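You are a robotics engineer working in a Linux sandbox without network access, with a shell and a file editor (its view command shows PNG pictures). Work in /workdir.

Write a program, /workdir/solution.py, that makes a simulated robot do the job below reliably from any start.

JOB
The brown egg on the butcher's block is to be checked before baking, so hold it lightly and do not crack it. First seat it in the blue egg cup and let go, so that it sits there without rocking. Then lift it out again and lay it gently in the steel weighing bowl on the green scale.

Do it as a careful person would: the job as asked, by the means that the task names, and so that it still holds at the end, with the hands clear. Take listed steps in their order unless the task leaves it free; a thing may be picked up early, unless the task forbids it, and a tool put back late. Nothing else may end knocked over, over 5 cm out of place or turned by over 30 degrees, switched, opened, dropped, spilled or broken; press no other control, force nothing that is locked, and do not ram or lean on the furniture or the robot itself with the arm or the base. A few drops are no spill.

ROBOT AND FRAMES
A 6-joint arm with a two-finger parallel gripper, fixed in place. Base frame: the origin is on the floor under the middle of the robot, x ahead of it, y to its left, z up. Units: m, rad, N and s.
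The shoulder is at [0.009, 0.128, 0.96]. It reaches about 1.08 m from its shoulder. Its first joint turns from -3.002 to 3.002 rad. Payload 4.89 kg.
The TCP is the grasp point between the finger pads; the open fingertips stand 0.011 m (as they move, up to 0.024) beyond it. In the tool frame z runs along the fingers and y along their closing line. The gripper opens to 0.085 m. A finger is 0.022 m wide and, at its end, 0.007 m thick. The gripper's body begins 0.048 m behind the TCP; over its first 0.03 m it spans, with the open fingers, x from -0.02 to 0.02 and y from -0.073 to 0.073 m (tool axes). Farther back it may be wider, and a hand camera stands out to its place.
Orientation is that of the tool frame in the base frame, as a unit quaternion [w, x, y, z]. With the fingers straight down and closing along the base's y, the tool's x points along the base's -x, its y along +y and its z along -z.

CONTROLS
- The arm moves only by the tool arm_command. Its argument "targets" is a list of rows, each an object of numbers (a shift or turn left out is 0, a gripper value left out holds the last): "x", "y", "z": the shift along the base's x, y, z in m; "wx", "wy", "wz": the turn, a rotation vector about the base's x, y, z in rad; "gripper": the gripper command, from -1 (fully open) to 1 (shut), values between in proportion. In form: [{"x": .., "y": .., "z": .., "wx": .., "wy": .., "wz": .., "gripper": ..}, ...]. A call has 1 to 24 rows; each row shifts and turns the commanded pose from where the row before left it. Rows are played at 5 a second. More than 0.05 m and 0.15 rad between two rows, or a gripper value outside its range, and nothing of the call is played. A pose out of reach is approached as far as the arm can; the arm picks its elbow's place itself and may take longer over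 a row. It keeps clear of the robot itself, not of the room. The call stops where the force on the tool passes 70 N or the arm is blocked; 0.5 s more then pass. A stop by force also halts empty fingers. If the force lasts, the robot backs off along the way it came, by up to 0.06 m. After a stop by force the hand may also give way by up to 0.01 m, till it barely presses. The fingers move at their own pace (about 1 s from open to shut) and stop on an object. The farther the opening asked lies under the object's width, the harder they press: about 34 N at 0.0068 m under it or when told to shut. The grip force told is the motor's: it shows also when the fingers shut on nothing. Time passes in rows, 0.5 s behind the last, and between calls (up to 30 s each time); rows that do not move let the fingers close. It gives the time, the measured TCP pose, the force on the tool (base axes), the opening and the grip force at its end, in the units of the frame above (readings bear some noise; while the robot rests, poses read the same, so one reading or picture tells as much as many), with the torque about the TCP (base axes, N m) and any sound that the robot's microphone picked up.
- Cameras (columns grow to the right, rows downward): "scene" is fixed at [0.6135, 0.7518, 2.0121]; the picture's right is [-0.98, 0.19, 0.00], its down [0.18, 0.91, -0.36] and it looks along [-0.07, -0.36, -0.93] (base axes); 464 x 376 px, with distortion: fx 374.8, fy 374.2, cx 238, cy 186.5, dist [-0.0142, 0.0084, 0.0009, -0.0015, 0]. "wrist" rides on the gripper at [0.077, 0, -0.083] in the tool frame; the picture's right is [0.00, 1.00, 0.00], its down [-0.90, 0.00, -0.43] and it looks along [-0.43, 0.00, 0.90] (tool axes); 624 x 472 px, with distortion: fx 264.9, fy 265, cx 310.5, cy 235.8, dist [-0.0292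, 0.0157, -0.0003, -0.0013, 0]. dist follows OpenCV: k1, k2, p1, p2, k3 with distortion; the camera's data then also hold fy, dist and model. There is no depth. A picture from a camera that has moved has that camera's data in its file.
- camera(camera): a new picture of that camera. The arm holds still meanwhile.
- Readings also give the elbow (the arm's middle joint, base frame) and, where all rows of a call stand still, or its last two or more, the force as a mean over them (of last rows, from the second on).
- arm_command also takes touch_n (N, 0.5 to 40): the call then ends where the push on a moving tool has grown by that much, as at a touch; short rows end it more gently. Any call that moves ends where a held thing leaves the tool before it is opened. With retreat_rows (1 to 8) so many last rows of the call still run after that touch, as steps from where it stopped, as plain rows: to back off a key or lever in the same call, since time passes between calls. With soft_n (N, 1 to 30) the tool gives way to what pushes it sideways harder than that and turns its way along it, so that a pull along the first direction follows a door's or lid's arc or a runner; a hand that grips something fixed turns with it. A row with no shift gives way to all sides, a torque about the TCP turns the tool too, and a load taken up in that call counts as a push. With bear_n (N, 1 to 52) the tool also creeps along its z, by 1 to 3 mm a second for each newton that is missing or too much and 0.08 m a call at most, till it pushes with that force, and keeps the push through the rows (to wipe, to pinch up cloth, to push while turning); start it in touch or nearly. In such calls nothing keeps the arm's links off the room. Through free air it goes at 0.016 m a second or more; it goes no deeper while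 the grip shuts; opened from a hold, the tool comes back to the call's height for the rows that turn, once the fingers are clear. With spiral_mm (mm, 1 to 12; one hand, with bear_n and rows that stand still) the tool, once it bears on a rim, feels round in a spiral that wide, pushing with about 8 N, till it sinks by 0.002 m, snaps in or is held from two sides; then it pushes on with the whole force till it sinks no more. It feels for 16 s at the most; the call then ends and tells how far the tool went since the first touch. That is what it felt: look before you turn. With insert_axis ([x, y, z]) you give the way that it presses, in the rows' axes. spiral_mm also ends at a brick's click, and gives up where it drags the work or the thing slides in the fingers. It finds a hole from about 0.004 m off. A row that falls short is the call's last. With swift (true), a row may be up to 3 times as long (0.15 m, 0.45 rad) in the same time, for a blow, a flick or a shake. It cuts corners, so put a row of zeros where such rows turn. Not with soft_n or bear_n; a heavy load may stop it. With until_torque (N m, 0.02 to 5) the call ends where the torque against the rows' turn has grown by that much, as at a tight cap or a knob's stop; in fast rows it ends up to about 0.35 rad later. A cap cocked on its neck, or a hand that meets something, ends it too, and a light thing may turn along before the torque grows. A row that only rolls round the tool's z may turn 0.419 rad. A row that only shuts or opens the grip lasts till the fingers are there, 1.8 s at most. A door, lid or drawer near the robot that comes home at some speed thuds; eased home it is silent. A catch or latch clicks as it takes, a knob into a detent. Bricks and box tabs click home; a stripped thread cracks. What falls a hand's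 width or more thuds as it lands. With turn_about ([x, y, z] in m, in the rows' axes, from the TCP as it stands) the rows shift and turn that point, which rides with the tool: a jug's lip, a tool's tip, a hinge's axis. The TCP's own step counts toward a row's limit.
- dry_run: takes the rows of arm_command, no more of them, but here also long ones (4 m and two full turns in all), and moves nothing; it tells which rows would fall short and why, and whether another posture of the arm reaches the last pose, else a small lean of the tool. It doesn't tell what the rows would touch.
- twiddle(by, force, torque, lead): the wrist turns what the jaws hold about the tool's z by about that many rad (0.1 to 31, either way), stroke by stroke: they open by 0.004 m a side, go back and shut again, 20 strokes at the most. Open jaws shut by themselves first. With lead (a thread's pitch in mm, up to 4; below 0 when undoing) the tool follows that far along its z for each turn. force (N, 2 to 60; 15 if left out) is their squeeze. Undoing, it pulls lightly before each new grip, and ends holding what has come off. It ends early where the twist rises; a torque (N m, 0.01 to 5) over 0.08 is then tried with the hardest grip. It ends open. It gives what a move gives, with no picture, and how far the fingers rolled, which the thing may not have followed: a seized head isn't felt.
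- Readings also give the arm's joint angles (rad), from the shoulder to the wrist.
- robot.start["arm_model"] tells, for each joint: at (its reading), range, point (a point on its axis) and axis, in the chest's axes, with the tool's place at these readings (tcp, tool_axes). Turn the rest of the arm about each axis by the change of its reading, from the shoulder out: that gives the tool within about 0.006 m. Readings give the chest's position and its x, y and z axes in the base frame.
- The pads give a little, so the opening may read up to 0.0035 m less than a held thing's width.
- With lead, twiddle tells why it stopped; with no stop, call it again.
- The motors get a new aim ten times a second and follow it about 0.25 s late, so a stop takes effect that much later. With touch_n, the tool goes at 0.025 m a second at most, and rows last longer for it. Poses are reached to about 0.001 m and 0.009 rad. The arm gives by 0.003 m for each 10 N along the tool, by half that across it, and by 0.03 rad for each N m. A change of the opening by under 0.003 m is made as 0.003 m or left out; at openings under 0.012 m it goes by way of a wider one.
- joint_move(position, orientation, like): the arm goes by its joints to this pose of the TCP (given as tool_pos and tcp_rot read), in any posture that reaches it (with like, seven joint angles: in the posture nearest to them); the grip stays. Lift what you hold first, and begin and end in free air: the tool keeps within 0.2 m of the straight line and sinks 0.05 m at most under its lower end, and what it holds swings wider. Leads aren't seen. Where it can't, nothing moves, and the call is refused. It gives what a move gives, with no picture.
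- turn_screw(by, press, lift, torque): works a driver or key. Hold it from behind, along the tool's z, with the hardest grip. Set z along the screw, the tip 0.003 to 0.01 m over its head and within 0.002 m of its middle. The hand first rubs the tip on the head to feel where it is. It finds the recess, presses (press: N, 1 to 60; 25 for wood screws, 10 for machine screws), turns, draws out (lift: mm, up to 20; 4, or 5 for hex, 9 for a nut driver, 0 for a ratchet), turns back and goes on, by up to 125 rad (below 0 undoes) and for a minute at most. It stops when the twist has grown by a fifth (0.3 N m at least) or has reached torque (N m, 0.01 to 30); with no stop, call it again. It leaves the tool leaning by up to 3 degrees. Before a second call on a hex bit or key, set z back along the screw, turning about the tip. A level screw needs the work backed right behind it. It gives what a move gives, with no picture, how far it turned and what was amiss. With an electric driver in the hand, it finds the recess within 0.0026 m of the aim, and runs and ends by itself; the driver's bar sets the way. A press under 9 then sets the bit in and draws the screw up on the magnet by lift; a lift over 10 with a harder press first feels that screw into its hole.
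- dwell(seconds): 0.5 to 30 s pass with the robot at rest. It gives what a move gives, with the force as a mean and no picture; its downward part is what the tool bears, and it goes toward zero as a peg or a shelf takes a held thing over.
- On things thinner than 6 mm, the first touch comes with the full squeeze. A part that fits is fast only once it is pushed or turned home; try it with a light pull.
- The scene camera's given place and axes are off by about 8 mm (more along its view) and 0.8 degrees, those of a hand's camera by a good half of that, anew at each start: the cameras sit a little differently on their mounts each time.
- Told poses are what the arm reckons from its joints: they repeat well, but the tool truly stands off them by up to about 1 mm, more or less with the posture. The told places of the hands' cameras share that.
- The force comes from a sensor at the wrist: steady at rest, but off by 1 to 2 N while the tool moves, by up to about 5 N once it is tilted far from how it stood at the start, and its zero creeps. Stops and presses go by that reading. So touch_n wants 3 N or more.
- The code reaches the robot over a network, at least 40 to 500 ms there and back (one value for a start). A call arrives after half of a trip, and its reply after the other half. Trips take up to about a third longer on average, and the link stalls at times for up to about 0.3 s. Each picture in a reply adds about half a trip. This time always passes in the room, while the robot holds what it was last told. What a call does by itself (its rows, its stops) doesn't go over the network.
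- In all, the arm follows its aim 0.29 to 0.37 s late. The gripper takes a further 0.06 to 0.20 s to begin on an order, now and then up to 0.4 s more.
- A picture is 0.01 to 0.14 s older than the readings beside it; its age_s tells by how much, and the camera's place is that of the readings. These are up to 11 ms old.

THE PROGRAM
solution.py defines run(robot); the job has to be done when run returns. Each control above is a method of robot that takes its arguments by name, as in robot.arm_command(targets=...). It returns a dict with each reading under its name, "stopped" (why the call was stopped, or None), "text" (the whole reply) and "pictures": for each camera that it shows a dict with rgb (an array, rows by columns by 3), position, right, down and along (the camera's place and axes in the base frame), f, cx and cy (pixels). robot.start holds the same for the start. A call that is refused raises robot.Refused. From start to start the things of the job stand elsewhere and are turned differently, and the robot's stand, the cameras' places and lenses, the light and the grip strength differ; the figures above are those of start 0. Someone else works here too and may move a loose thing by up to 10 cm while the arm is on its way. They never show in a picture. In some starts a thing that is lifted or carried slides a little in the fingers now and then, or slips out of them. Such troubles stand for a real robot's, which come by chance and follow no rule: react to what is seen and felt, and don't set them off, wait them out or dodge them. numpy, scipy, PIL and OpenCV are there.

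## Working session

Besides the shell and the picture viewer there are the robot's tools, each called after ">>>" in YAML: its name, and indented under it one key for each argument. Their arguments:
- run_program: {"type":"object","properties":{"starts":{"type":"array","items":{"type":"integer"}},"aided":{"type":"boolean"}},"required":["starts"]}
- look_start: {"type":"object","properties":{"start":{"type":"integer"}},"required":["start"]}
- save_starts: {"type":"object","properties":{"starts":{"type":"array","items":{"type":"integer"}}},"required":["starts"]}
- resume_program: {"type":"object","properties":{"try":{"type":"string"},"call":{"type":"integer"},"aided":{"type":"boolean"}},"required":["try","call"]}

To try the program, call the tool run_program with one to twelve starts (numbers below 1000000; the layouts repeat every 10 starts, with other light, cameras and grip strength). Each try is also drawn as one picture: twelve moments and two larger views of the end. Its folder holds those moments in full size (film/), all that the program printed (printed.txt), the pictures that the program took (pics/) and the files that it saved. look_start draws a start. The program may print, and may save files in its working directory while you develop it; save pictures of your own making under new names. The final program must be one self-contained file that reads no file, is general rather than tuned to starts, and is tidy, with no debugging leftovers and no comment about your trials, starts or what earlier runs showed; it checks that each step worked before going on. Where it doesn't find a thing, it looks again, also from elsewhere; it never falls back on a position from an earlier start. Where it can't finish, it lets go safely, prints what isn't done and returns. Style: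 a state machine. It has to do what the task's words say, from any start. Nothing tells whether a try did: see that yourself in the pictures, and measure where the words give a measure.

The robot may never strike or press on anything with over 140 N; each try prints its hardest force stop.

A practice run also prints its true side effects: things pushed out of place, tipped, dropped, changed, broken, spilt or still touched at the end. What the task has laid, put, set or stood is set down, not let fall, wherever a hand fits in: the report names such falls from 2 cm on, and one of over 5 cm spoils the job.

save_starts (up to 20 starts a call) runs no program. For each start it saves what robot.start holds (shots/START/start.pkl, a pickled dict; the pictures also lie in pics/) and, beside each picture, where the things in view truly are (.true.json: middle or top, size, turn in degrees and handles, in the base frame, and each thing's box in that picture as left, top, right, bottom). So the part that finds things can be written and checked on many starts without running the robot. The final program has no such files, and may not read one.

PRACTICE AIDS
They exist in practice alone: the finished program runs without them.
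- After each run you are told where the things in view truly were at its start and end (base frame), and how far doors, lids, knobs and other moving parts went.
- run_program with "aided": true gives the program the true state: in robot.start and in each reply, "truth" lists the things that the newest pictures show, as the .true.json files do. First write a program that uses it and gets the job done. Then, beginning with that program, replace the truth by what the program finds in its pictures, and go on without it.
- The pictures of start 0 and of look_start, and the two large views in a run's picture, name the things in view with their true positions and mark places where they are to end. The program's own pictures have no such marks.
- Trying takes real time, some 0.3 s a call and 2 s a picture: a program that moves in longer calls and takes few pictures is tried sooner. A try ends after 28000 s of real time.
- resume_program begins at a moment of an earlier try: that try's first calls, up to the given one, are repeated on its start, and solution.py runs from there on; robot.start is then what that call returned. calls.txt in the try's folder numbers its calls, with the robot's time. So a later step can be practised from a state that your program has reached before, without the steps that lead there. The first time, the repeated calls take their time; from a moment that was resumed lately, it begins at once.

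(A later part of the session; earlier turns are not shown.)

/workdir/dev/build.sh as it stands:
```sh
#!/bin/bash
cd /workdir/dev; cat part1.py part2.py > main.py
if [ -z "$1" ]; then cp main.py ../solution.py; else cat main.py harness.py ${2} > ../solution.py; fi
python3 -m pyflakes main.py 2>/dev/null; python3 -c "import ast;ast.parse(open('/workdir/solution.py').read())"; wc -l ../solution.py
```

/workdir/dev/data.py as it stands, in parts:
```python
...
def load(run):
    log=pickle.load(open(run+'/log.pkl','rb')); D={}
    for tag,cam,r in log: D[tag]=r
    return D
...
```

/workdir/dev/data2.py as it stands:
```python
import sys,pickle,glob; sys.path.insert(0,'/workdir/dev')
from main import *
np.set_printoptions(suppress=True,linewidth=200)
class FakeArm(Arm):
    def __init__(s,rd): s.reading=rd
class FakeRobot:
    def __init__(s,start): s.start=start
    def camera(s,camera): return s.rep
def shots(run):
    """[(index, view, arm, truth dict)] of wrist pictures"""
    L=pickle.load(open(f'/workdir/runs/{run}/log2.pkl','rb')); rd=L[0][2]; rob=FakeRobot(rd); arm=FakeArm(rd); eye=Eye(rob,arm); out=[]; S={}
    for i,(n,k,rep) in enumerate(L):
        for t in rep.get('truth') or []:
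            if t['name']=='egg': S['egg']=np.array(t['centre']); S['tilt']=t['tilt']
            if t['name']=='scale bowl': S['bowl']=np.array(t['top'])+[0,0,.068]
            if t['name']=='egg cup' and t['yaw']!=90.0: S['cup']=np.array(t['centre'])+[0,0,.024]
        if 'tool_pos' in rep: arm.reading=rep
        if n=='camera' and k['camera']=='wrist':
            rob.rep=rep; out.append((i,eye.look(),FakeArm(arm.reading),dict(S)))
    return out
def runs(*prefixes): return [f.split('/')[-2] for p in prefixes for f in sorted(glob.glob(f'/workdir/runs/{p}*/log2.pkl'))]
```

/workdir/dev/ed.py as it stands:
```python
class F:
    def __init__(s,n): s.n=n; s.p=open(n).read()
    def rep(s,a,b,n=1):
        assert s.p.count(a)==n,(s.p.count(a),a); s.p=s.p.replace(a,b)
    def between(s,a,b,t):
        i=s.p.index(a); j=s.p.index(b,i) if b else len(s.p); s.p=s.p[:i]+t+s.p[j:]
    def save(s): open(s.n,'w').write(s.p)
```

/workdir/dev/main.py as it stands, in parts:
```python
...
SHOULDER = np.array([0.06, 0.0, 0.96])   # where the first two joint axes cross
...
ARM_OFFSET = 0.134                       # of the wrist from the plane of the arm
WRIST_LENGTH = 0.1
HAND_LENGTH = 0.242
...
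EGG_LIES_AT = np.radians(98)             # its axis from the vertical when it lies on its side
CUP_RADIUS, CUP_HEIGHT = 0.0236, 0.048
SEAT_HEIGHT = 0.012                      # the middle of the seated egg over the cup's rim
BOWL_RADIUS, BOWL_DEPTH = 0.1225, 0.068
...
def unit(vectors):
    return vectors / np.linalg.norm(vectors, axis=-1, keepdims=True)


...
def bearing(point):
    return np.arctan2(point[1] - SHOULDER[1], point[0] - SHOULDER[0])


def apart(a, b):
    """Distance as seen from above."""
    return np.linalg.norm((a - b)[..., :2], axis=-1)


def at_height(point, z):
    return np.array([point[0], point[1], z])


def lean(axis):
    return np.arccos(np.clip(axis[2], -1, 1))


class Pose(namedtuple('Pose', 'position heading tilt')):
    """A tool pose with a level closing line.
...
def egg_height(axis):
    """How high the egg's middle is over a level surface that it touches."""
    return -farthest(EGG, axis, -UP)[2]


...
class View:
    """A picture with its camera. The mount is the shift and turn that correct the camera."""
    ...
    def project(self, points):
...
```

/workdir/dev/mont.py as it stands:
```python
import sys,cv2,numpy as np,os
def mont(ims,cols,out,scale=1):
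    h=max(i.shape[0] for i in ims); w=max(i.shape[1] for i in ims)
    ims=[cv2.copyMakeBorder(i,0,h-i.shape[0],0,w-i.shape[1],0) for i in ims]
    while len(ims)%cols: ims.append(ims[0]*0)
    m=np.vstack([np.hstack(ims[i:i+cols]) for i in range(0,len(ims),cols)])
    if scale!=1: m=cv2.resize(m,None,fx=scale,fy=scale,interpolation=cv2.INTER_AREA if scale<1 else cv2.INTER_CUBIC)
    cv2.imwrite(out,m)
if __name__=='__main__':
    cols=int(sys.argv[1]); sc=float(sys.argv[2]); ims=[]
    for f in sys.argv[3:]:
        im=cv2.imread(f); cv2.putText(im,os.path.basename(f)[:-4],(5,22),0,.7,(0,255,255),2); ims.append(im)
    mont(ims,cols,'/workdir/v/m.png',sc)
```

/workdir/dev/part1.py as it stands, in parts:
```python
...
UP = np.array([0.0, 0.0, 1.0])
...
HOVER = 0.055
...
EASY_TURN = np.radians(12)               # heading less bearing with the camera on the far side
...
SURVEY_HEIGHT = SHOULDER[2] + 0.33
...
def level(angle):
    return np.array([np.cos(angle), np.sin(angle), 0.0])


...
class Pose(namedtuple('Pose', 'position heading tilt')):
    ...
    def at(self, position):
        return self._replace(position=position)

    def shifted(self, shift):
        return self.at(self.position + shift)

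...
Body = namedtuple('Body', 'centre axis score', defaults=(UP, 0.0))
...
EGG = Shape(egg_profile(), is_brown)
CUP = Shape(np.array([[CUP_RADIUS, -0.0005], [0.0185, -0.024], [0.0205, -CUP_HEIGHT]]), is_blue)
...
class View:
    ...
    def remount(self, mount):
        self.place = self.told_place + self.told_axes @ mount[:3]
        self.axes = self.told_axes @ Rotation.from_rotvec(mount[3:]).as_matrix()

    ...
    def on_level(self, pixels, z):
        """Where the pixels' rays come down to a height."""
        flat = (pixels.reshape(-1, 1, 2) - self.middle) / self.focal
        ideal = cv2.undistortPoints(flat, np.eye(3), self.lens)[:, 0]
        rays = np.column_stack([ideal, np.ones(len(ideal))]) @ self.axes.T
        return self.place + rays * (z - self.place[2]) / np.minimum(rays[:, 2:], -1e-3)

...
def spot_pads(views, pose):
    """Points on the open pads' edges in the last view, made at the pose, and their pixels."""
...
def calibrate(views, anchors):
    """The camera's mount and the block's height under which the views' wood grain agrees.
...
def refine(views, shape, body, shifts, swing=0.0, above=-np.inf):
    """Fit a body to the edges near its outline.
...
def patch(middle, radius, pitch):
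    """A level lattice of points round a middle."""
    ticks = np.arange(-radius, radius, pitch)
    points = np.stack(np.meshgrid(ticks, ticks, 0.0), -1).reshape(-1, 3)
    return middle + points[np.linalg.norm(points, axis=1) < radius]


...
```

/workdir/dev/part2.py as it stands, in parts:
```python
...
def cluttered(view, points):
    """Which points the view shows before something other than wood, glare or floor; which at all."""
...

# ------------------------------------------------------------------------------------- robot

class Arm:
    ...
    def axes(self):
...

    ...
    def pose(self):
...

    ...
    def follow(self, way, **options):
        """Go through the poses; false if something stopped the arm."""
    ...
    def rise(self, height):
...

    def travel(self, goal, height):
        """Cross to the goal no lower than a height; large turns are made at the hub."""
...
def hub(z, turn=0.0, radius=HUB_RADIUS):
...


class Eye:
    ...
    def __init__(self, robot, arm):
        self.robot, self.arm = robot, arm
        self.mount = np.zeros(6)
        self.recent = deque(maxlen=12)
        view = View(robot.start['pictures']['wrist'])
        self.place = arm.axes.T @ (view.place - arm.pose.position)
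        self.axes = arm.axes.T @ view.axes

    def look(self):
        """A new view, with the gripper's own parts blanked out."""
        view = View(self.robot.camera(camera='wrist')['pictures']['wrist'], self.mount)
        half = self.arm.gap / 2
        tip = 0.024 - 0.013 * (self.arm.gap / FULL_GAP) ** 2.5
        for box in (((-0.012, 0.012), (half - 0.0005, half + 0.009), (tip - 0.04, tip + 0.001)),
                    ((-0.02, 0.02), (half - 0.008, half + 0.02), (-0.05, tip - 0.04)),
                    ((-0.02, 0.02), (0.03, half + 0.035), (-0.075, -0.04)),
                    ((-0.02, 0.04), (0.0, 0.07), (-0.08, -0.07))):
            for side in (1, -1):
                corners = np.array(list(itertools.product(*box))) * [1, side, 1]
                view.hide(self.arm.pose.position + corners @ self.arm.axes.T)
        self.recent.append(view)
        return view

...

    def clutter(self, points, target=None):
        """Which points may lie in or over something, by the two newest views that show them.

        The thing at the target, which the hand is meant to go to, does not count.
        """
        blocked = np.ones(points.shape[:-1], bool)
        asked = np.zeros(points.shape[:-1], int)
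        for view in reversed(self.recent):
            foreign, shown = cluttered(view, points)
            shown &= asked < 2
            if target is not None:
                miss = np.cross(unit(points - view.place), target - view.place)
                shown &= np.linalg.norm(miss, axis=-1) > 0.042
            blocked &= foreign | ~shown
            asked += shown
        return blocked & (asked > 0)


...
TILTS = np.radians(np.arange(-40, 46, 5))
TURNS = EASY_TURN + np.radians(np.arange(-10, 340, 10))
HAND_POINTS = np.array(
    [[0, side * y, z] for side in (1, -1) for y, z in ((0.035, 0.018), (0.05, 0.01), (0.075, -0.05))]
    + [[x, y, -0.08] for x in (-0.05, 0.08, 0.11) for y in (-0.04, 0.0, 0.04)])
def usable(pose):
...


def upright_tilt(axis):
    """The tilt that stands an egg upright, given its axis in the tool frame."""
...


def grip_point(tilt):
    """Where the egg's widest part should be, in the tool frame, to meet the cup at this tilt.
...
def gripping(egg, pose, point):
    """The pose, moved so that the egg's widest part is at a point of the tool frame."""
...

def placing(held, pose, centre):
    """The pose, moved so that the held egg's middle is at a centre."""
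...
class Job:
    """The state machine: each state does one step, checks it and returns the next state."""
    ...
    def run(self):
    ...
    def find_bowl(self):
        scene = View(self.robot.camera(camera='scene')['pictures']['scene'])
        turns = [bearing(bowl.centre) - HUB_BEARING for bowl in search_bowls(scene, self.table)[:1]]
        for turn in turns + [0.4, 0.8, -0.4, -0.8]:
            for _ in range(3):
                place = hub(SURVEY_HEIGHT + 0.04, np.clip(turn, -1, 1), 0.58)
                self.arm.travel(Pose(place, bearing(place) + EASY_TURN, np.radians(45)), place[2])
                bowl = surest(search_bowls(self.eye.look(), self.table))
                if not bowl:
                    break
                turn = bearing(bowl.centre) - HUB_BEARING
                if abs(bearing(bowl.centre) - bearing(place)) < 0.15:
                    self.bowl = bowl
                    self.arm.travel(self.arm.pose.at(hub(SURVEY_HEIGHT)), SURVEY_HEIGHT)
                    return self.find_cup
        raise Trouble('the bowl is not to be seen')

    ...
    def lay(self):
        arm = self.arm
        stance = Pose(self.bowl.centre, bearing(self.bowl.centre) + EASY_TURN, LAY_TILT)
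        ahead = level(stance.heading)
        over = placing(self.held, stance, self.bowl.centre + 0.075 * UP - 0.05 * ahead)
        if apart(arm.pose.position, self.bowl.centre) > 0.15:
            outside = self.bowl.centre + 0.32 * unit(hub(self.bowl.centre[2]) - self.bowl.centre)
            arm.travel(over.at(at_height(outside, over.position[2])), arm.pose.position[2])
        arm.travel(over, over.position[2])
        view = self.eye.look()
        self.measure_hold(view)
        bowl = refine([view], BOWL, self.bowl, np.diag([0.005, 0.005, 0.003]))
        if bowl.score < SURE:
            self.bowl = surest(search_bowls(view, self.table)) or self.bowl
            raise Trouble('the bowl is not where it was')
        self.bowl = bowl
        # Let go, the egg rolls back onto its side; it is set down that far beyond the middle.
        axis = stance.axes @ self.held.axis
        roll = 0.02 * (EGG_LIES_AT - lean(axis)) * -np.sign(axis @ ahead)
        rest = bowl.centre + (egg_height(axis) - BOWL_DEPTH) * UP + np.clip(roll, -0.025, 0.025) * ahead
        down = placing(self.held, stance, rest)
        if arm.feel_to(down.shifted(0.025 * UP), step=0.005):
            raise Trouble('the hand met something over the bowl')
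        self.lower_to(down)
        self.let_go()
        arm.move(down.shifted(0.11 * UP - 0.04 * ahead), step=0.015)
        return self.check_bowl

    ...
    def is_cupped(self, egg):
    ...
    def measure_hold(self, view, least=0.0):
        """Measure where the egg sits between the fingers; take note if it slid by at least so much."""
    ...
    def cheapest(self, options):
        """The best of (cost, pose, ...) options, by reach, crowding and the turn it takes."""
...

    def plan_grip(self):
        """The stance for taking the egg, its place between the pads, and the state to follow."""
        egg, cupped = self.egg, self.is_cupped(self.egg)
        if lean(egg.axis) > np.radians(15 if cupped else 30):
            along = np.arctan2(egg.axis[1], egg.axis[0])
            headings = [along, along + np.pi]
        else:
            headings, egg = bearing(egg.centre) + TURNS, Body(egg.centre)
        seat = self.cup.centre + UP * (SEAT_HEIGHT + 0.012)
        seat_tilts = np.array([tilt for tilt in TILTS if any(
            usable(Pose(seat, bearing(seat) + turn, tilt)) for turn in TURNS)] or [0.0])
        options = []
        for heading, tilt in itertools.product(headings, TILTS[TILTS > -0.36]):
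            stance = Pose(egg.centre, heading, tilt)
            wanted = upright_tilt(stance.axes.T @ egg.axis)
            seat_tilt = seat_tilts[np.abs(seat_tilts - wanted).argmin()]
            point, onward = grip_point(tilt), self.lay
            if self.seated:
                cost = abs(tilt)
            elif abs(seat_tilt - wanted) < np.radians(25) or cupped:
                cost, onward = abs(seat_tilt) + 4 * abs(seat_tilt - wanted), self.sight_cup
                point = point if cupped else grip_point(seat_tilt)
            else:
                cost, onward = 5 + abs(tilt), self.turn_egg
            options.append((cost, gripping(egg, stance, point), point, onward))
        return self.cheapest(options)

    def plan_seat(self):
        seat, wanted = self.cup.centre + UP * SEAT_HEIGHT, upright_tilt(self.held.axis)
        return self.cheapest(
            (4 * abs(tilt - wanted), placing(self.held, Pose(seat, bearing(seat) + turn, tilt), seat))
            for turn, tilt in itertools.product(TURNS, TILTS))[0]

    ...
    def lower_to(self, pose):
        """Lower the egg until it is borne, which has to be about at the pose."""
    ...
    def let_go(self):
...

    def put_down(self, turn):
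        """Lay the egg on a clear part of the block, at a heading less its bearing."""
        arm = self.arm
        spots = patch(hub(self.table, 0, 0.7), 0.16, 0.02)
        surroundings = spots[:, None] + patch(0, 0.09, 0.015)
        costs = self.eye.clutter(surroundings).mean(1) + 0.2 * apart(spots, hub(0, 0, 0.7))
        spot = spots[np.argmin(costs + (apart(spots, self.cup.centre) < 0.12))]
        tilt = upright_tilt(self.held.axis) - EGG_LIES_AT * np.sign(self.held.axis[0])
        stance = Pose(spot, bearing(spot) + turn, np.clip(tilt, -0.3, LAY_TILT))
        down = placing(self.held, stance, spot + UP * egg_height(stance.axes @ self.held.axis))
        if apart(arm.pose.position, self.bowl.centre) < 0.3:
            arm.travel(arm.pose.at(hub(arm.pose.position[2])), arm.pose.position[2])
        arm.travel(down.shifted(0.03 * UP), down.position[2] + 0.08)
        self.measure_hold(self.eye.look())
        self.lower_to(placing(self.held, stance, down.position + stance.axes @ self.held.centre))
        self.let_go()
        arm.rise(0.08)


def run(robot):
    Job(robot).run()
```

```bash
cd /workdir/dev && cat > t_pad3.py <<'EOF'
from data2 import *
for r in runs(*sys.argv[1:]):
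    S=shots(r); V=[s[1] for s in S]; a=S[3][2]
    if a.gap<.08 or r.endswith('56'): continue
    m,z=calibrate(V[:4],[]); an=spot_pads(V[:4],a.pose); m,z=calibrate(V[:4]+V[5:7],[an])
    for v in V: v.remount(m)
    print(r,'z%.4f'%z)
    for i,v,arm,T in S[:4]+S[5:15]:
        out=[]
        for k,shape in (('egg',EGG),('cup',CUP)):
            if k not in T or (k=='egg' and T['tilt']>8): continue
            held=k=='egg' and arm.gap<.045
            e=refine([v],shape,Body(T[k]+(0 if held else z-.92)*UP),np.diag([.003,.003,.003 if held else .0002]),above=z+.049 if k=='egg' and abs(T[k][2]-.98)<.002 else -np.inf)
            d=(e.centre-T[k])*1000; h=arm.pose.heading
            if e.score>.7: out.append('%s%s base(%.1f %.1f %.1f) ahead %.1f'%(k,'H'*held,*d,d@level(h)))
        print('  ',i,'h%.0f t%.0f z%.2f'%(np.degrees(arm.pose.heading),np.degrees(arm.pose.tilt),arm.pose.position[2]),*out,sep='  ')
EOF
python3 t_pad3.py 011_start52 011_start53 011_start55
```

```text
011_start52 z0.9195
    3  h-163 t-4 z1.29  cup base(0.8 -2.1 -0.6) ahead -0.1
    7  h113 t25 z1.29  cup base(1.4 -2.9 -0.5) ahead -3.2
    9  h23 t40 z1.29  cup base(1.6 -2.3 -0.5) ahead 0.6
    11  h39 t38 z1.29  cup base(3.3 1.7 -0.6) ahead 3.6
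    18  h31 t40 z1.06  egg base(1.5 1.0 -0.5) ahead 1.8  cup base(0.9 -0.2 -0.6) ahead 0.6
    20  h49 t40 z1.06  egg base(1.4 0.4 -0.5) ahead 1.3
    23  h50 t-0 z1.02  egg base(1.2 0.8 -0.4) ahead 1.4
    27  h50 t0 z0.96  egg base(0.9 1.2 -0.2) ahead 1.5
    37  h31 t0 z1.03  eggH base(2.7 1.4 -0.3) ahead 3.0  cup base(0.4 0.4 -0.7) ahead 0.6
    40  h31 t-0 z1.02  eggH base(3.2 1.1 1.0) ahead 3.3
    48  h31 t0 z1.05  egg base(1.2 -0.0 -0.5) ahead 1.0  cup base(2.7 0.7 -0.5) ahead 2.6
    50  h31 t0 z1.05  egg base(1.1 -0.1 -0.5) ahead 0.9  cup base(2.6 0.6 -0.5) ahead 2.5
    53  h42 t0 z1.05  egg base(1.1 0.0 -0.5) ahead 0.8  cup base(2.6 0.6 -0.5) ahead 2.3
    57  h41 t0 z1.00  egg base(1.2 0.3 -0.4) ahead 1.1
011_start53 z0.9194
    3  h-163 t-4 z1.29  egg base(1.1 1.2 -0.6) ahead -1.4  cup base(0.5 -0.1 -0.6) ahead -0.5
    7  h113 t25 z1.29  egg base(0.6 1.9 -0.6) ahead 1.5  cup base(-0.3 0.6 -0.6) ahead 0.7
    9  h23 t40 z1.29  egg base(1.1 2.2 -0.6) ahead 1.9  cup base(0.1 0.5 -0.6) ahead 0.3
    11  h39 t38 z1.29  egg base(0.8 2.2 -0.6) ahead 2.0  cup base(-0.4 0.8 -0.6) ahead 0.2
    18  h46 t40 z1.06  egg base(0.5 2.0 -0.6) ahead 1.7  cup base(-0.8 2.0 -0.7) ahead 0.9
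    20  h37 t40 z1.06  egg base(0.2 2.1 -0.5) ahead 1.4  cup base(-0.5 1.6 -0.6) ahead 0.6
    23  h37 t-0 z1.01  egg base(0.5 2.3 -0.5) ahead 1.8  cup base(0.1 1.8 -0.4) ahead 1.2
    27  h37 t-0 z0.96  egg base(0.7 2.7 -0.4) ahead 2.2  cup base(0.7 1.8 -0.5) ahead 1.6
    35  h46 t0 z1.03  eggH base(1.2 1.6 -0.8) ahead 1.9  cup base(-1.4 2.0 -0.8) ahead 0.5
    38  h46 t-0 z1.02  eggH base(0.8 2.3 -0.4) ahead 2.2
    46  h46 t0 z1.04  egg base(-0.0 2.4 -0.6) ahead 1.7
    48  h46 t0 z1.04  egg base(0.0 2.5 -0.6) ahead 1.8
    51  h86 t-5 z1.05  egg base(-0.6 2.8 -0.6) ahead 2.7
    55  h86 t-5 z1.00  egg base(-0.8 2.4 -0.6) ahead 2.3
011_start55 z0.9187
    2  h-163 t-4 z1.29  cup base(-1.5 -0.0 -1.3) ahead 1.4
    6  h113 t25 z1.29  egg base(-0.5 1.5 -1.3) ahead 1.6
    8  h23 t40 z1.29  cup base(-1.7 -0.6 -1.3) ahead -1.8
    10  h39 t38 z1.29  egg base(-0.7 0.9 -1.3) ahead 0.0  cup base(-1.3 1.1 -1.3) ahead -0.3
    17  h17 t40 z1.06  cup base(-0.2 -0.5 -1.3) ahead -0.3
    19  h34 t40 z1.06  egg base(-0.2 0.8 -1.2) ahead 0.3
    24  h143 t-20 z1.02  egg base(-1.5 1.5 -1.1) ahead 2.0
    28  h143 t-20 z0.96  egg base(-1.3 1.7 -1.1) ahead 2.1
    41  h157 t-20 z1.03  eggH base(-2.3 2.1 -0.5) ahead 2.9  cup base(-1.4 1.5 -1.2) ahead 1.9
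    44  h157 t-20 z1.02  eggH base(-2.2 1.4 -0.7) ahead 2.6
    52  h157 t-20 z1.05  egg base(-2.2 1.3 -1.2) ahead 2.5
    54  h157 t-20 z1.05  egg base(-2.1 1.3 -1.2) ahead 2.5
    59  h48 t25 z1.05  egg base(0.3 1.0 -1.1) ahead 1.0  cup base(1.0 1.5 -1.2) ahead 1.8
    63  h48 t25 z1.00  egg base(0.6 1.4 -1.2) ahead 1.5
```

```bash
cd /workdir/dev && cat > t_clut.py <<'EOF'
from data2 import *
from mont import mont
ims=[]
for r,ks in (('011_start55',(1,3,6)),('011_start53',(3,6,11)),('011_start50',(0,3,6)),('011_start52',(1,6,7))):
    S=shots(r)
    for k in ks:
        v=S[k][1]; px=np.stack(np.meshgrid(np.arange(624.),np.arange(472.)),-1)
        P=v.on_level(px,.92).reshape(472,624,3); f,sh=cluttered(v,P)
        im=v.rgb[...,::-1].copy(); im[f&sh]=im[f&sh]*.4+np.array([0,150,0]); ims.append(im)
mont(ims,3,'/workdir/v/m.png',.55)
EOF
python3 t_clut.py
```

```text
(no output)
```

View /workdir/v/m.png

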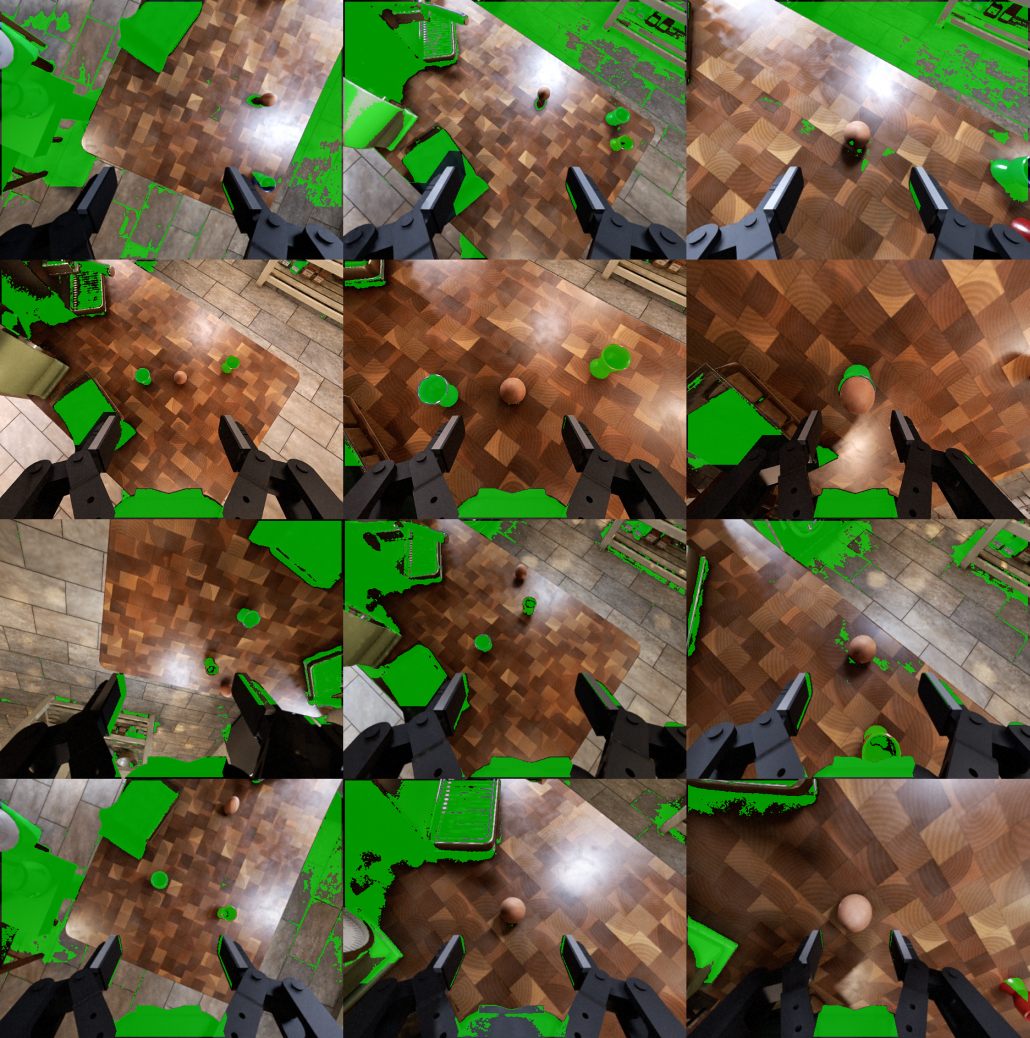

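```bash
cd /workdir/dev && python3 - <<'EOF'
from ed import F
f=F('part2.py')
f.rep("((-0.02, 0.04), (0.0, 0.07), (-0.08, -0.07))","((-0.02, 0.022), (0.0, 0.04), (-0.075, -0.043))")
f.rep("deque(maxlen=12)","deque(maxlen=16)")
f.between("    def clutter(self, points","# -----------------------------------------------------------------------------","""    def clutter(self, points, target):
        \"\"\"Which points no view shows to be free. The thing at the target does not count.

        Low things are loose, so only the two newest views that show a low point are asked.
        \"\"\"
        blocked = np.ones(points.shape[:-1], bool)
        asked = np.zeros(points.shape[:-1], int)
        for view in reversed(self.recent):
            foreign, shown = cluttered(view, points)
            miss = np.linalg.norm(np.cross(unit(points - view.place), target - view.place), axis=-1)
            shown &= (miss > 0.042) & ((asked < 2) | (points[..., 2] > target[2] + 0.04))
            blocked &= foreign | ~shown
            asked += shown
        return blocked & (asked > 0)


""")
f.rep("costs = self.eye.clutter(surroundings).mean(1) + 0.2","clutter = self.eye.clutter(surroundings, self.cup.centre)\n        costs = clutter.mean(1) + 0.2")
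f.save()
EOF
./build.sh h
cat > mock.py <<'EOF'
"""Kinematic mock: real state machine and planning, fake vision and physics."""
import sys,pickle,io,contextlib; sys.path.insert(0,'/workdir/dev')
import main; from main import *
np.set_printoptions(suppress=True,precision=3)
START=pickle.load(open('/workdir/shots/0/start.pkl','rb')); T=.92
class Refused(Exception): pass
def reach(p,A):
    w=p-HAND_LENGTH*A[:,2]; first=bearing(w)-np.arcsin(min(ARM_OFFSET/apart(w,SHOULDER),1)); link=unit(np.cross(A[:,2],level(first+np.pi/2)))
    s=w-WRIST_LENGTH*link-SHOULDER; return np.hypot(s@level(first),s[2])
def lying(p,turn):
    ax=UP*np.cos(EGG_LIES_AT)+level(turn)*np.sin(EGG_LIES_AT); return Body(at_height(p,p[2]+egg_height(ax)),ax)
class World:
    Refused=Refused
    def __init__(s,seed,trouble):
        r=s.r=np.random.default_rng(seed); s.trouble=trouble; s.notes=[]; s.calls=0
        d=np.array([r.uniform(-.05,.05),r.uniform(-.05,.05),0]); s.d=d; s.bowl=np.array([.425,.665,T+.288])+d
        s.cup=s.spot([])+UP*CUP_HEIGHT; s.egg=Body(s.spot([s.cup])+UP*egg_height(UP))
        if trouble=='lying': s.egg=lying(at_height(s.egg.centre,T),r.uniform(0,7))
        s.p=np.array([.304,.24,1.349])+r.uniform(-.03,.03,3); s.A=Pose(s.p,np.pi,0).axes; s.gap=s.W=.085; s.held=None; s.start={**START,**s.read()}
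        s.start['pictures']={'wrist':s.pic()}; s.seated=False; s.lifts=0; s.fired=False; s.layout=(s.egg.centre[:2].round(2),s.cup[:2].round(2))
    def ok(s,p,others,gap=.1):
        q=p-s.d
        return -.0<q[1]<.47 and .5<q[0]<.96 and .46<apart(p,SHOULDER)<1.02 and not(q[0]<.6 and q[1]>.2) and all(apart(p,o)>gap for o in others)
    def spot(s,others):
        while True:
            p=np.array([s.r.uniform(.45,1),s.r.uniform(-.05,.55),T])
            if s.ok(p,others): return p
    def near(s,p,others,lo,hi):
        for _ in range(99):
            q=at_height(p,T)+level(s.r.uniform(0,7))*s.r.uniform(lo,hi)
            if s.ok(q,others,.07): return q
        return s.spot(others)
    def note(s,t):
        if t not in s.notes: s.notes.append(t)
    def read(s,stopped=None):
        g=s.W if s.held is None else .042
        return dict(tool_pos=s.p.copy(),tcp_rot=np.roll(Rotation.from_matrix(s.A).as_quat(),1),finger_gap=g,gripper_force=0.1 if s.held is None else 18,stopped=stopped,text='')
    def pic(s):
        return dict(position=s.p+s.A@[.077,0,-.083],right=s.A@[0,1,0],down=s.A@[-.903,0,-.43],along=s.A@[-.43,0,.903],f=265,cx=312,cy=236,rgb=np.zeros((8,8,3),np.uint8))
    def camera(s,camera): return dict(pictures={camera:s.pic()|{'scene':camera=='scene'}})
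    def dwell(s,seconds): return s.read()
    def support(s,e):
        if apart(e.centre,s.bowl)<.1: return s.bowl[2]-BOWL_DEPTH+egg_height(e.axis)
        if apart(e.centre,s.cup)<.012: return s.cup[2]+SEAT_HEIGHT
        return T+egg_height(e.axis)
    def release(s):
        e=s.egg; s.held=None; fall=e.centre[2]-s.support(e)
        if fall>.01: s.note('fell')
        if apart(e.centre,s.bowl)<.1: s.egg=lying(s.bowl-BOWL_DEPTH*UP,1.)
        elif apart(e.centre,s.cup)<.012:
            s.egg=Body(s.cup+SEAT_HEIGHT*UP,e.axis); s.seated|=lean(e.axis)<.3
            if lean(e.axis)>.3: s.note('crooked')
        else: s.egg=lying(at_height(e.centre,T),np.arctan2(e.axis[1],e.axis[0]))
    def events(s):
        if s.fired: return
        t=s.trouble; dist=lambda p:np.linalg.norm(s.p-p); lim=.07+.1*(hash(str(s.layout))%3)
        if t=='egg moved' and s.held is None and dist(s.egg.centre)<lim: s.egg=Body(s.near(s.egg.centre,[s.cup],.03,.1)+UP*egg_height(UP)); s.fired=True
        if t=='cup moved' and s.held is not None and dist(s.cup)<lim: s.cup=s.near(s.cup,[],.03,.1)+UP*CUP_HEIGHT; s.fired=True
        if t=='both moved' and s.seated and s.held is None and s.p[2]>1.04: s.cup=s.near(s.cup,[],.03,.1)+UP*CUP_HEIGHT; s.egg=Body(s.cup+SEAT_HEIGHT*UP); s.fired=True
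        if t in('slip1','slip2') and s.held is not None and s.lifts==int(t[-1]) and s.egg.centre[2]>s.support(s.egg)+.03:
            s.held=None; s.egg=lying(s.near(s.egg.centre,[s.cup],0,.15),s.r.uniform(0,7)); s.fired=True
    def arm_command(s,targets,touch_n=None):
        s.calls+=1; assert 1<=len(targets)<=24
        for row in targets:
            sh=np.array([row.get(k,0) for k in 'xyz']); w=np.array([row.get(k,0) for k in('wx','wy','wz')])
            assert np.linalg.norm(sh)<=.05 and np.linalg.norm(w)<=.15 and abs(row.get('gripper',0))<=1
            p,A=s.p+sh,Rotation.from_rotvec(w).as_matrix()@s.A
            if reach(p,A)>.812: s.note('reach'); return s.read()
            if reach(p,A)<.25: s.note('inner')
            if s.held is not None:
                e=Body(p+A@s.held.centre,A@s.held.axis)
                if sh[2]<0 and e.centre[2]<s.support(e)-.0005:
                    if not touch_n: s.note('rammed')
                    return s.read('touch')
                if e.centre[2]<T+.07 and .012<apart(e.centre,s.cup)<.045: s.note('egg hits cup')
                s.egg=e
            s.p,s.A=p,A
            pts=p+np.vstack([HAND_POINTS,[[0,0,.05 if s.held is not None else .02]],[[0,0,-.2]]])@A.T; r=apart(pts,s.bowl)
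            if np.any((abs(r-BOWL_RADIUS)<.015)&(pts[:,2]<s.bowl[2]+.005)): s.note('bowl rim')
            if pts[:-2,2].min()<T+.002: s.note('table')
            if 'gripper' in row:
                s.W=(1-row['gripper'])*.0425; loc=A.T@(s.egg.centre-p)
                if s.W<.041 and s.held is None and abs(loc[0])<.012 and abs(loc[1])<.005 and -.01<loc[2]<.022: s.held=Body(loc,A.T@s.egg.axis); s.lifts+=1
                if s.W>.043 and s.held is not None: s.release()
            s.events()
        return s.read()
def sees(v,p):
    px=v.project(p[None])[0]; return (p-v.place)@v.axes[:,2]>0 and 15<px[0]<609 and 15<px[1]<400
def trial(seed,trouble,verbose=False):
    w=World(seed,trouble); noisy=lambda b,sc=.9:Body(b.centre+w.r.normal(0,.0002,3),b.axis,sc)
    main.calibrate=lambda v,a:(np.zeros(6),T); main.spot_pads=lambda v,p:None
    main.View.hide=lambda s,c:None
    main.cluttered=lambda v,p:(np.zeros(p.shape[:-1],bool),np.ones(p.shape[:-1],bool))
    main.search_bowls=lambda v,t:[noisy(Body(w.bowl))]
    main.search_cups=lambda V,m,r:[noisy(Body(w.cup))] if apart(w.cup,m)<r and any(sees(v,w.cup) for v in V) and (w.held is not None or apart(w.egg.centre,w.cup)>.02) else []
    main.search_eggs=lambda V,m,r:[noisy(w.egg)] if apart(w.egg.centre,m)<r and abs(w.egg.centre[2]-m[2])<.08 and any(sees(v,w.egg.centre) for v in V) else []
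    def refine(V,shape,b,shifts,swing=0,above=0):
        t=w.egg if shape is EGG else Body(w.bowl)
        return noisy(t) if np.linalg.norm(t.centre-b.centre)<2*np.linalg.norm(shifts,axis=1).max()+.002 and sees(V[0],t.centre) else b._replace(score=.3)
    main.refine=refine; main.is_gone=lambda v,c,e:apart(c.centre,w.cup)>.02 and w.r.random()<.6
    out=io.StringIO(); job=Job(w); path=[]
    for n in 'survey find_bowl find_cup find_egg pick_up turn_egg sight_cup seat check_seat lay check_bowl recover'.split():
        def g(f=getattr(job,n),n=n): path.append(n); print('==',n,w.p,'h%.0f t%.0f'%(np.degrees(job.arm.pose.heading),np.degrees(job.arm.pose.tilt)),'egg',w.egg.centre,w.egg.axis,w.notes) if verbose else 0; return f()
        g.__name__=n; setattr(job,n,g)
    with contextlib.redirect_stdout(sys.stdout if verbose else out): job.run()
    good=w.seated and job.laid and apart(w.egg.centre,w.bowl)<.05 and w.held is None
    return good,w,out.getvalue(),path
if __name__=='__main__':
    if sys.argv[1]=='one': print(trial(int(sys.argv[2]),sys.argv[3],True)[0]); sys.exit()
    for trouble in sys.argv[2:] or ('none','egg moved','cup moved','both moved','lying','slip1','slip2'):
        bad=[];notes=Counter();calls=[];ex={}
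        for seed in range(int(sys.argv[1])):
            good,w,out,path=trial(seed,trouble); calls.append(w.calls)
            for n in w.notes+list({l for l in out.split('\n')[:-2]})+['turn_egg']*('turn_egg' in path): notes[n]+=1; ex.setdefault(n,seed)
            if not good: bad.append(seed)
        print(trouble,'bad',len(bad),bad[:8],'calls',int(np.mean(calls)),max(calls),{k:(v,ex[k]) for k,v in notes.items()},flush=True)
EOF
time python3 mock.py 30
```

```text
1140 ../solution.py
none bad 0 [] calls 59 64 {}
egg moved bad 0 [] calls 62 69 {'pick_up: the egg is not where it was': (11, 0)}
cup moved bad 0 [] calls 63 72 {'seat: the cup is no longer under the egg': (4, 0), 'seat: nothing bore the egg': (5, 4), 'egg hits cup': (1, 26)}
both moved bad 0 [] calls 65 68 {'check_seat: the egg is not where it was': (30, 0)}
lying bad 3 [5, 13, 21] calls 75 126 {'turn_egg': (13, 0), 'pick_up: the place is out of reach': (3, 5), 'crooked': (2, 9), 'bowl rim': (2, 16), 'reach': (1, 28), 'turn_egg: the arm fell short (None)': (1, 28)}
slip1 bad 2 [4, 21] calls 91 147 {'pick_up: the egg has left the fingers': (30, 0), 'turn_egg': (11, 0), 'pick_up: the place is out of reach': (2, 4), 'reach': (1, 5), 'crooked': (1, 5), 'turn_egg: the arm fell short (None)': (1, 5), 'bowl rim': (2, 16)}
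slip2 bad 0 [] calls 78 89 {'bowl rim': (27, 0), 'pick_up: the egg has left the fingers': (30, 0)}
real	1m36.340s
user	1m35.264s
sys	0m0.240s
```

```bash
cd /workdir/dev && python3 - <<'EOF'
from ed import F
f=F('part2.py')
f.between('    def plan_grip(self):','    def plan_seat(self):','''    def plan_grip(self):
        """The stance for taking the egg, its place between the pads, and the state to follow."""
        egg, cupped = self.egg, self.is_cupped(self.egg)
        if lean(egg.axis) > np.radians(15 if cupped else 30):
            along = np.arctan2(egg.axis[1], egg.axis[0])
            headings = along + np.radians([0, 180, 10, -10, 170, 190, 20, -20, 160, 200])
        else:
            headings, egg = bearing(egg.centre) + TURNS, Body(egg.centre)
        seat = self.cup.centre + UP * (SEAT_HEIGHT + 0.012)
        seat_tilts = np.array([tilt for tilt in TILTS if any(
            usable(Pose(seat, bearing(seat) + turn, tilt)) for turn in TURNS)] or [0.0])
        options = []
        for heading, tilt in itertools.product(headings, LOW_TILTS):
            stance = Pose(egg.centre, heading, tilt)
            axis = stance.axes.T @ egg.axis
            seat_tilt = seat_tilts[np.abs(seat_tilts - upright_tilt(axis)).argmin()]
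            crooked = np.hypot(seat_tilt - upright_tilt(axis), 3 * axis[1])
            if self.seated:
                cost, point, onward = abs(tilt), grip_point(tilt), self.lay
            elif cupped or crooked < np.radians(25):
                cost, onward = abs(seat_tilt) + 4 * crooked, self.sight_cup
                point = grip_point(tilt if cupped else seat_tilt)
            else:
                cost, point, onward = 5 + abs(tilt), np.array([0, 0, 0.01]), self.turn_egg
            options.append((cost + 4 * abs(axis[1]), gripping(egg, stance, point), point, onward))
        return self.cheapest(options)

''')
f.rep("TURNS = EASY_TURN","LOW_TILTS = TILTS[TILTS > np.radians(-21)]   # the camera stays well over the block\nTURNS = EASY_TURN")
f.rep("np.clip(roll, -0.025, 0.025)","np.clip(roll, 0.005, 0.025)")
f.between('    def put_down(self, turn):','def run(robot):','''    def put_down(self, turn):
        """Lay the egg on a clear part of the block, at a heading less its bearing."""
        arm, middle = self.arm, hub(self.table, 0, 0.68)
        spots = patch(middle, 0.14, 0.02)
        clutter = self.eye.clutter(spots[:, None] + patch(0, 0.09, 0.015), self.cup.centre)
        spot = spots[np.argmin(clutter.mean(1) + 0.2 * apart(spots, middle)
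                               + (apart(spots, self.cup.centre) < 0.12))]
        stances = [Pose(spot, bearing(spot) + turn, tilt) for tilt in LOW_TILTS]
        axes = [stance.axes @ self.held.axis for stance in stances]
        down, = self.cheapest(
            (abs(lean(axis) - EGG_LIES_AT), placing(self.held, stance, spot + UP * egg_height(axis)))
            for stance, axis in zip(stances, axes))
        rest = down.position + down.axes @ self.held.centre
        self.leave_bowl()
        arm.travel(down.shifted(0.03 * UP), down.position[2] + HOVER + 0.015)
        self.measure_hold(self.eye.look())
        self.lower_to(placing(self.held, down, rest))
        self.let_go()
        arm.rise(HOVER + 0.015)

    def leave_bowl(self):
        """If the hand is at the bowl, bring it back over the block without sinking."""
        pose = self.arm.pose
        if self.bowl and apart(pose.position, self.bowl.centre) < BOWL_RADIUS + 0.15:
            height = self.bowl.centre[2] + 0.08
            self.arm.travel(pose.at(hub(height)), height)


''')
f.rep("                    self.arm.travel(self.arm.pose.at(hub(SURVEY_HEIGHT)), SURVEY_HEIGHT)\n                    return self.find_cup","                    self.leave_bowl()\n                    return self.find_cup")
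f.rep("        self.arm.travel(self.arm.pose.at(hub(SURVEY_HEIGHT)), SURVEY_HEIGHT)\n        self.egg = None","        self.leave_bowl()\n        self.egg = None")
f.save()
EOF
./build.sh h; time python3 mock.py 60 lying slip1 slip2
```

```text
1149 ../solution.py
lying bad 0 [] calls 82 124 {'turn_egg': (30, 0), 'crooked': (4, 9)}
slip1 bad 0 [] calls 96 123 {'pick_up: the egg has left the fingers': (60, 0), 'turn_egg': (28, 0), 'crooked': (2, 41)}
slip2 bad 0 [] calls 78 89 {'pick_up: the egg has left the fingers': (60, 0), 'bowl rim': (3, 7)}
real	1m29.709s
user	1m25.969s
sys	0m0.218s
```

>>> run_program:
  starts: [60,61,64,66,67,68,69]
  aided: true

```text
start 60: the program ran to its end; ended at 148 s after 82 calls; force stops 0; side effects: none; picture: runs/012_start60/film.png
truly, at the start (base frame, m): egg middle [0.939, 0.489, 0.948], turned -144.0 degrees; egg cup middle [0.655, 0.414, 0.944], turned 136.0 degrees; scale bowl top [0.425, 0.715, 1.14], turned 98.0 degrees; dark green cloth middle [0.42, 0.439, 0.961], its own corners [[0.483, 0.322, 0.923], [0.526, 0.534, 0.975], [0.378, 0.564, 0.943], [0.32, 0.354, 0.926]], 84% lying open; clear food box lid middle [0.45, 0.485, 0.968], turned 78.0 degrees
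truly, at the end (base frame, m): egg middle [0.429, 0.714, 1.16], turned 176.0 degrees; egg cup middle [0.655, 0.414, 0.944], turned 136.0 degrees; scale bowl top [0.425, 0.715, 1.14], turned 98.0 degrees
truly, parts that move: scale needle turns from -80 (shut) to 420 (open) degrees: 0 at the start, 0 to 0 on the way, 0 at the end; group lock lever turns from 0 (shut) to 80 (open) degrees: 0.3 at the start, 0.3 to 0.3 on the way, 0.3 at the end; espresso mode dial turns from 0 (shut) to 120 (open) degrees: 0 at the start, 0 to 0 on the way, 0 at the end; steam valve turns from 0 (shut) to 120 (open) degrees: 0 at the start, 0 to 0 on the way, 0 at the end; espresso machine drip tray slides from 0 (shut) to 90 (open) mm: 0 at the start, 0 to 0 on the way, 0 at the end; processor whisk turns from 0 (shut) to 360 (open) degrees: 0 at the start, 0 to 0 on the way, 0 at the end; food processor dial turns from 0 (shut) to 120 (open) degrees: 0 at the start, 0 to 0 on the way, 0 at the end

start 61: the program ran to its end; ended at 145 s after 77 calls; force stops 0; side effects: none; picture: runs/012_start61/film.png
truly, at the start (base frame, m): egg middle [0.602, 0.223, 0.948], turned -107.0 degrees; egg cup middle [0.648, 0.34, 0.944], turned 153.0 degrees; scale bowl top [0.375, 0.715, 1.14], turned 98.0 degrees; dark green cloth middle [0.37, 0.438, 0.961], its own corners [[0.433, 0.322, 0.923], [0.477, 0.534, 0.975], [0.328, 0.563, 0.943], [0.27, 0.354, 0.926]], 84% lying open; clear food box lid middle [0.4, 0.485, 0.968], turned 78.0 degrees; steel weighing bowl middle [0.375, 0.715, 1.172], turned 98.0 degrees
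truly, at the end (base frame, m): egg middle [0.369, 0.711, 1.159], turned -20.0 degrees; egg cup middle [0.648, 0.34, 0.944], turned 153.0 degrees; scale bowl top [0.375, 0.715, 1.14], turned 98.0 degrees; egg cup middle [0.741, 0.27, 0.944], turned 90.0 degrees
truly, parts that move: scale needle turns from -80 (shut) to 420 (open) degrees: 0 at the start, 0 to 0 on the way, 0 at the end; group lock lever turns from 0 (shut) to 80 (open) degrees: 0.3 at the start, 0.3 to 0.3 on the way, 0.3 at the end; espresso mode dial turns from 0 (shut) to 120 (open) degrees: 0 at the start, 0 to 0 on the way, 0 at the end; processor whisk turns from 0 (shut) to 360 (open) degrees: 0 at the start, 0 to 0 on the way, 0 at the end; food processor dial turns from 0 (shut) to 120 (open) degrees: 0 at the start, 0 to 0 on the way, 0 at the end

start 64: the program ran to its end; ended at 139 s after 81 calls; force stops 0; side effects: none; picture: runs/012_start64/film.png
truly, at the start (base frame, m): egg middle [0.696, 0.301, 0.948], turned -15.0 degrees; egg cup middle [0.745, 0.421, 0.944], turned 82.0 degrees; scale bowl top [0.475, 0.665, 1.14], turned 98.0 degrees
truly, at the end (base frame, m): egg middle [0.473, 0.661, 1.159], turned -53.0 degrees; egg cup middle [0.744, 0.422, 0.944], turned 81.0 degrees; scale bowl top [0.475, 0.665, 1.14], turned 98.0 degrees; dark green cloth middle [0.47, 0.389, 0.961], its own corners [[0.533, 0.272, 0.923], [0.576, 0.484, 0.975], [0.428, 0.514, 0.943], [0.37, 0.304, 0.926]], 84% lying open; clear food box lid middle [0.5, 0.435, 0.968], turned 78.0 degrees
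truly, parts that move: scale cradle slides from -3 (shut) to 18 (open) mm: 0 at the start, 0 to 0 on the way, 0 at the end; group lock lever turns from 0 (shut) to 80 (open) degrees: 0.3 at the start, 0.3 to 0.3 on the way, 0.3 at the end; espresso mode dial turns from 0 (shut) to 120 (open) degrees: 0 at the start, 0 to 0 on the way, 0 at the end; espresso machine drip tray slides from 0 (shut) to 90 (open) mm: 0 at the start, 0 to 0 on the way, 0 at the end; processor whisk turns from 0 (shut) to 360 (open) degrees: 0 at the start, 0 to 0 on the way, 0 at the end

start 66: the program ran to its end; ended at 152 s after 81 calls; force stops 0; side effects: none; picture: runs/012_start66/film.png
truly, at the start (base frame, m): egg middle [0.741, 0.29, 0.948], turned -38.0 degrees; egg cup middle [0.549, 0.013, 0.944], turned 62.0 degrees; scale bowl top [0.475, 0.665, 1.14], turned 98.0 degrees
truly, at the end (base frame, m): egg middle [0.469, 0.663, 1.159], turned -40.0 degrees; egg cup middle [0.549, 0.013, 0.944], turned 62.0 degrees; scale bowl top [0.475, 0.665, 1.14], turned 98.0 degrees; dark green cloth middle [0.47, 0.389, 0.961], its own corners [[0.533, 0.272, 0.923], [0.576, 0.484, 0.975], [0.428, 0.514, 0.943], [0.37, 0.304, 0.926]], 84% lying open; clear food box lid middle [0.5, 0.435, 0.968], turned 78.0 degrees; egg cup middle [0.9, 0.095, 0.944], turned 90.0 degrees
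truly, parts that move: scale cradle slides from -3 (shut) to 18 (open) mm: 0 at the start, 0 to 0 on the way, 0 at the end; group lock lever turns from 0 (shut) to 80 (open) degrees: 0.3 at the start, 0.3 to 0.3 on the way, 0.3 at the end; espresso mode dial turns from 0 (shut) to 120 (open) degrees: 0 at the start, 0 to 0 on the way, 0 at the end; processor whisk turns from 0 (shut) to 360 (open) degrees: 0 at the start, 0 to 0 on the way, 0 at the end

start 67: the program ran to its end; ended at 188 s after 103 calls; force stops 0; side effects: none; picture: runs/012_start67/film.png
truly, at the start (base frame, m): egg middle [0.646, 0.295, 0.948], turned 112.0 degrees; egg cup middle [0.931, 0.205, 0.944], turned -126.0 degrees; scale bowl top [0.475, 0.665, 1.14], turned 98.0 degrees; dark green cloth middle [0.47, 0.388, 0.961], its own corners [[0.533, 0.272, 0.923], [0.577, 0.484, 0.975], [0.428, 0.513, 0.943], [0.37, 0.304, 0.926]], 84% lying open; clear food box lid middle [0.5, 0.435, 0.968], turned 78.0 degrees; steel weighing bowl middle [0.475, 0.665, 1.172], turned 98.0 degrees
truly, at the end (base frame, m): egg middle [0.494, 0.653, 1.159], turned -167.0 degrees; egg cup middle [0.93, 0.205, 0.944], turned -126.0 degrees; scale bowl top [0.475, 0.665, 1.14], turned 98.0 degrees; dark green cloth middle [0.47, 0.388, 0.961], its own corners [[0.533, 0.272, 0.923], [0.577, 0.484, 0.975], [0.428, 0.513, 0.943], [0.37, 0.304, 0.926]], 84% lying open; clear food box lid middle [0.5, 0.435, 0.968], turned 78.0 degrees
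truly, parts that move: scale cradle slides from -3 (shut) to 18 (open) mm: 0 at the start, 0 to 0 on the way, 0 at the end; group lock lever turns from 0 (shut) to 80 (open) degrees: 0.3 at the start, 0.3 to 0.3 on the way, 0.3 at the end; processor whisk turns from 0 (shut) to 360 (open) degrees: 0 at the start, 0 to 0 on the way, 0 at the end; espresso mode dial turns from 0 (shut) to 120 (open) degrees: 0 at the start, 0 to 0 on the way, 0 at the end; food processor dial turns from 0 (shut) to 120 (open) degrees: 0 at the start, 0 to 0 on the way, 0 at the end

start 68: the program ran to its end; ended at 186 s after 82 calls; force stops 0; side effects: none; picture: runs/012_start68/film.png
truly, at the start (base frame, m): egg middle [0.861, 0.406, 0.948], turned 80.0 degrees; egg cup middle [0.622, 0.302, 0.944], turned 149.0 degrees; scale bowl top [0.425, 0.665, 1.14], turned 98.0 degrees; dark green cloth middle [0.42, 0.388, 0.961], its own corners [[0.483, 0.272, 0.923], [0.527, 0.484, 0.975], [0.378, 0.513, 0.943], [0.32, 0.304, 0.926]], 84% lying open; steel weighing bowl middle [0.425, 0.665, 1.172], turned 98.0 degrees; clear food box lid middle [0.45, 0.435, 0.968], turned 78.0 degrees; scale cradle middle [0.425, 0.665, 1.136], slid to 0.0 (shut -0.003, open 0.018)
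truly, at the end (base frame, m): egg middle [0.426, 0.655, 1.159], turned -163.0 degrees; egg cup middle [0.62, 0.302, 0.944], turned 147.0 degrees; scale bowl top [0.425, 0.665, 1.14], turned 98.0 degrees; egg cup middle [0.85, 0.156, 0.944], turned 90.0 degrees; flapjack middle [0.466, 0.374, 0.937], turned 75.0 degrees
truly, parts that move: scale cradle slides from -3 (shut) to 18 (open) mm: 0 at the start, 0 to 0 on the way, 0 at the end; scale needle turns from -80 (shut) to 420 (open) degrees: 0 at the start, 0 to 0 on the way, 0 at the end; group lock lever turns from 0 (shut) to 80 (open) degrees: 0.3 at the start, 0.3 to 0.3 on the way, 0.3 at the end; espresso mode dial turns from 0 (shut) to 120 (open) degrees: 0 at the start, 0 to 0 on the way, 0 at the end; espresso machine drip tray slides from 0 (shut) to 90 (open) mm: 0 at the start, 0 to 0 on the way, 0 at the end; steam valve turns from 0 (shut) to 120 (open) degrees: 0 at the start, 0 to 0 on the way, 0 at the end; processor whisk turns from 0 (shut) to 360 (open) degrees: 0 at the start, 0 to 0 on the way, 0 at the end; food processor dial turns from 0 (shut) to 120 (open) degrees: 0 at the start, 0 to 0 on the way, 0 at the end

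start 69: the program ran to its end; ended at 152 s after 83 calls; force stops 0; side effects: none; picture: runs/012_start69/film.png
truly, at the start (base frame, m): egg middle [0.783, 0.471, 0.948], turned -25.0 degrees; egg cup middle [0.713, 0.094, 0.944], turned 31.0 degrees; scale bowl top [0.425, 0.665, 1.14], turned 98.0 degrees; dark green cloth middle [0.42, 0.388, 0.961], its own corners [[0.483, 0.272, 0.923], [0.527, 0.484, 0.975], [0.378, 0.513, 0.943], [0.32, 0.304, 0.926]], 84% lying open; steel weighing bowl middle [0.425, 0.665, 1.172], turned 98.0 degrees; clear food box lid middle [0.45, 0.435, 0.968], turned 78.0 degrees; scale cradle middle [0.425, 0.665, 1.136], slid to 0.0 (shut -0.003, open 0.018)
truly, at the end (base frame, m): egg middle [0.42, 0.664, 1.159], turned -38.0 degrees; egg cup middle [0.713, 0.094, 0.944], turned 31.0 degrees; scale bowl top [0.425, 0.665, 1.14], turned 98.0 degrees; egg cup middle [0.734, 0.22, 0.944], turned 90.0 degrees; flapjack middle [0.466, 0.374, 0.937], turned 75.0 degrees
truly, parts that move: scale cradle slides from -3 (shut) to 18 (open) mm: 0 at the start, 0 to 0 on the way, 0 at the end; scale needle turns from -80 (shut) to 420 (open) degrees: 0 at the start, 0 to 0 on the way, 0 at the end; group lock lever turns from 0 (shut) to 80 (open) degrees: 0.3 at the start, 0.3 to 0.3 on the way, 0.3 at the end; espresso mode dial turns from 0 (shut) to 120 (open) degrees: 0 at the start, 0 to 0 on the way, 0 at the end; espresso machine drip tray slides from 0 (shut) to 90 (open) mm: 0 at the start, 0 to 0 on the way, 0 at the end; steam valve turns from 0 (shut) to 120 (open) degrees: 0 at the start, 0 to 0 on the way, 0 at the end; processor whisk turns from 0 (shut) to 360 (open) degrees: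 0 at the start, 0 to 0 on the way, 0 at the end
```

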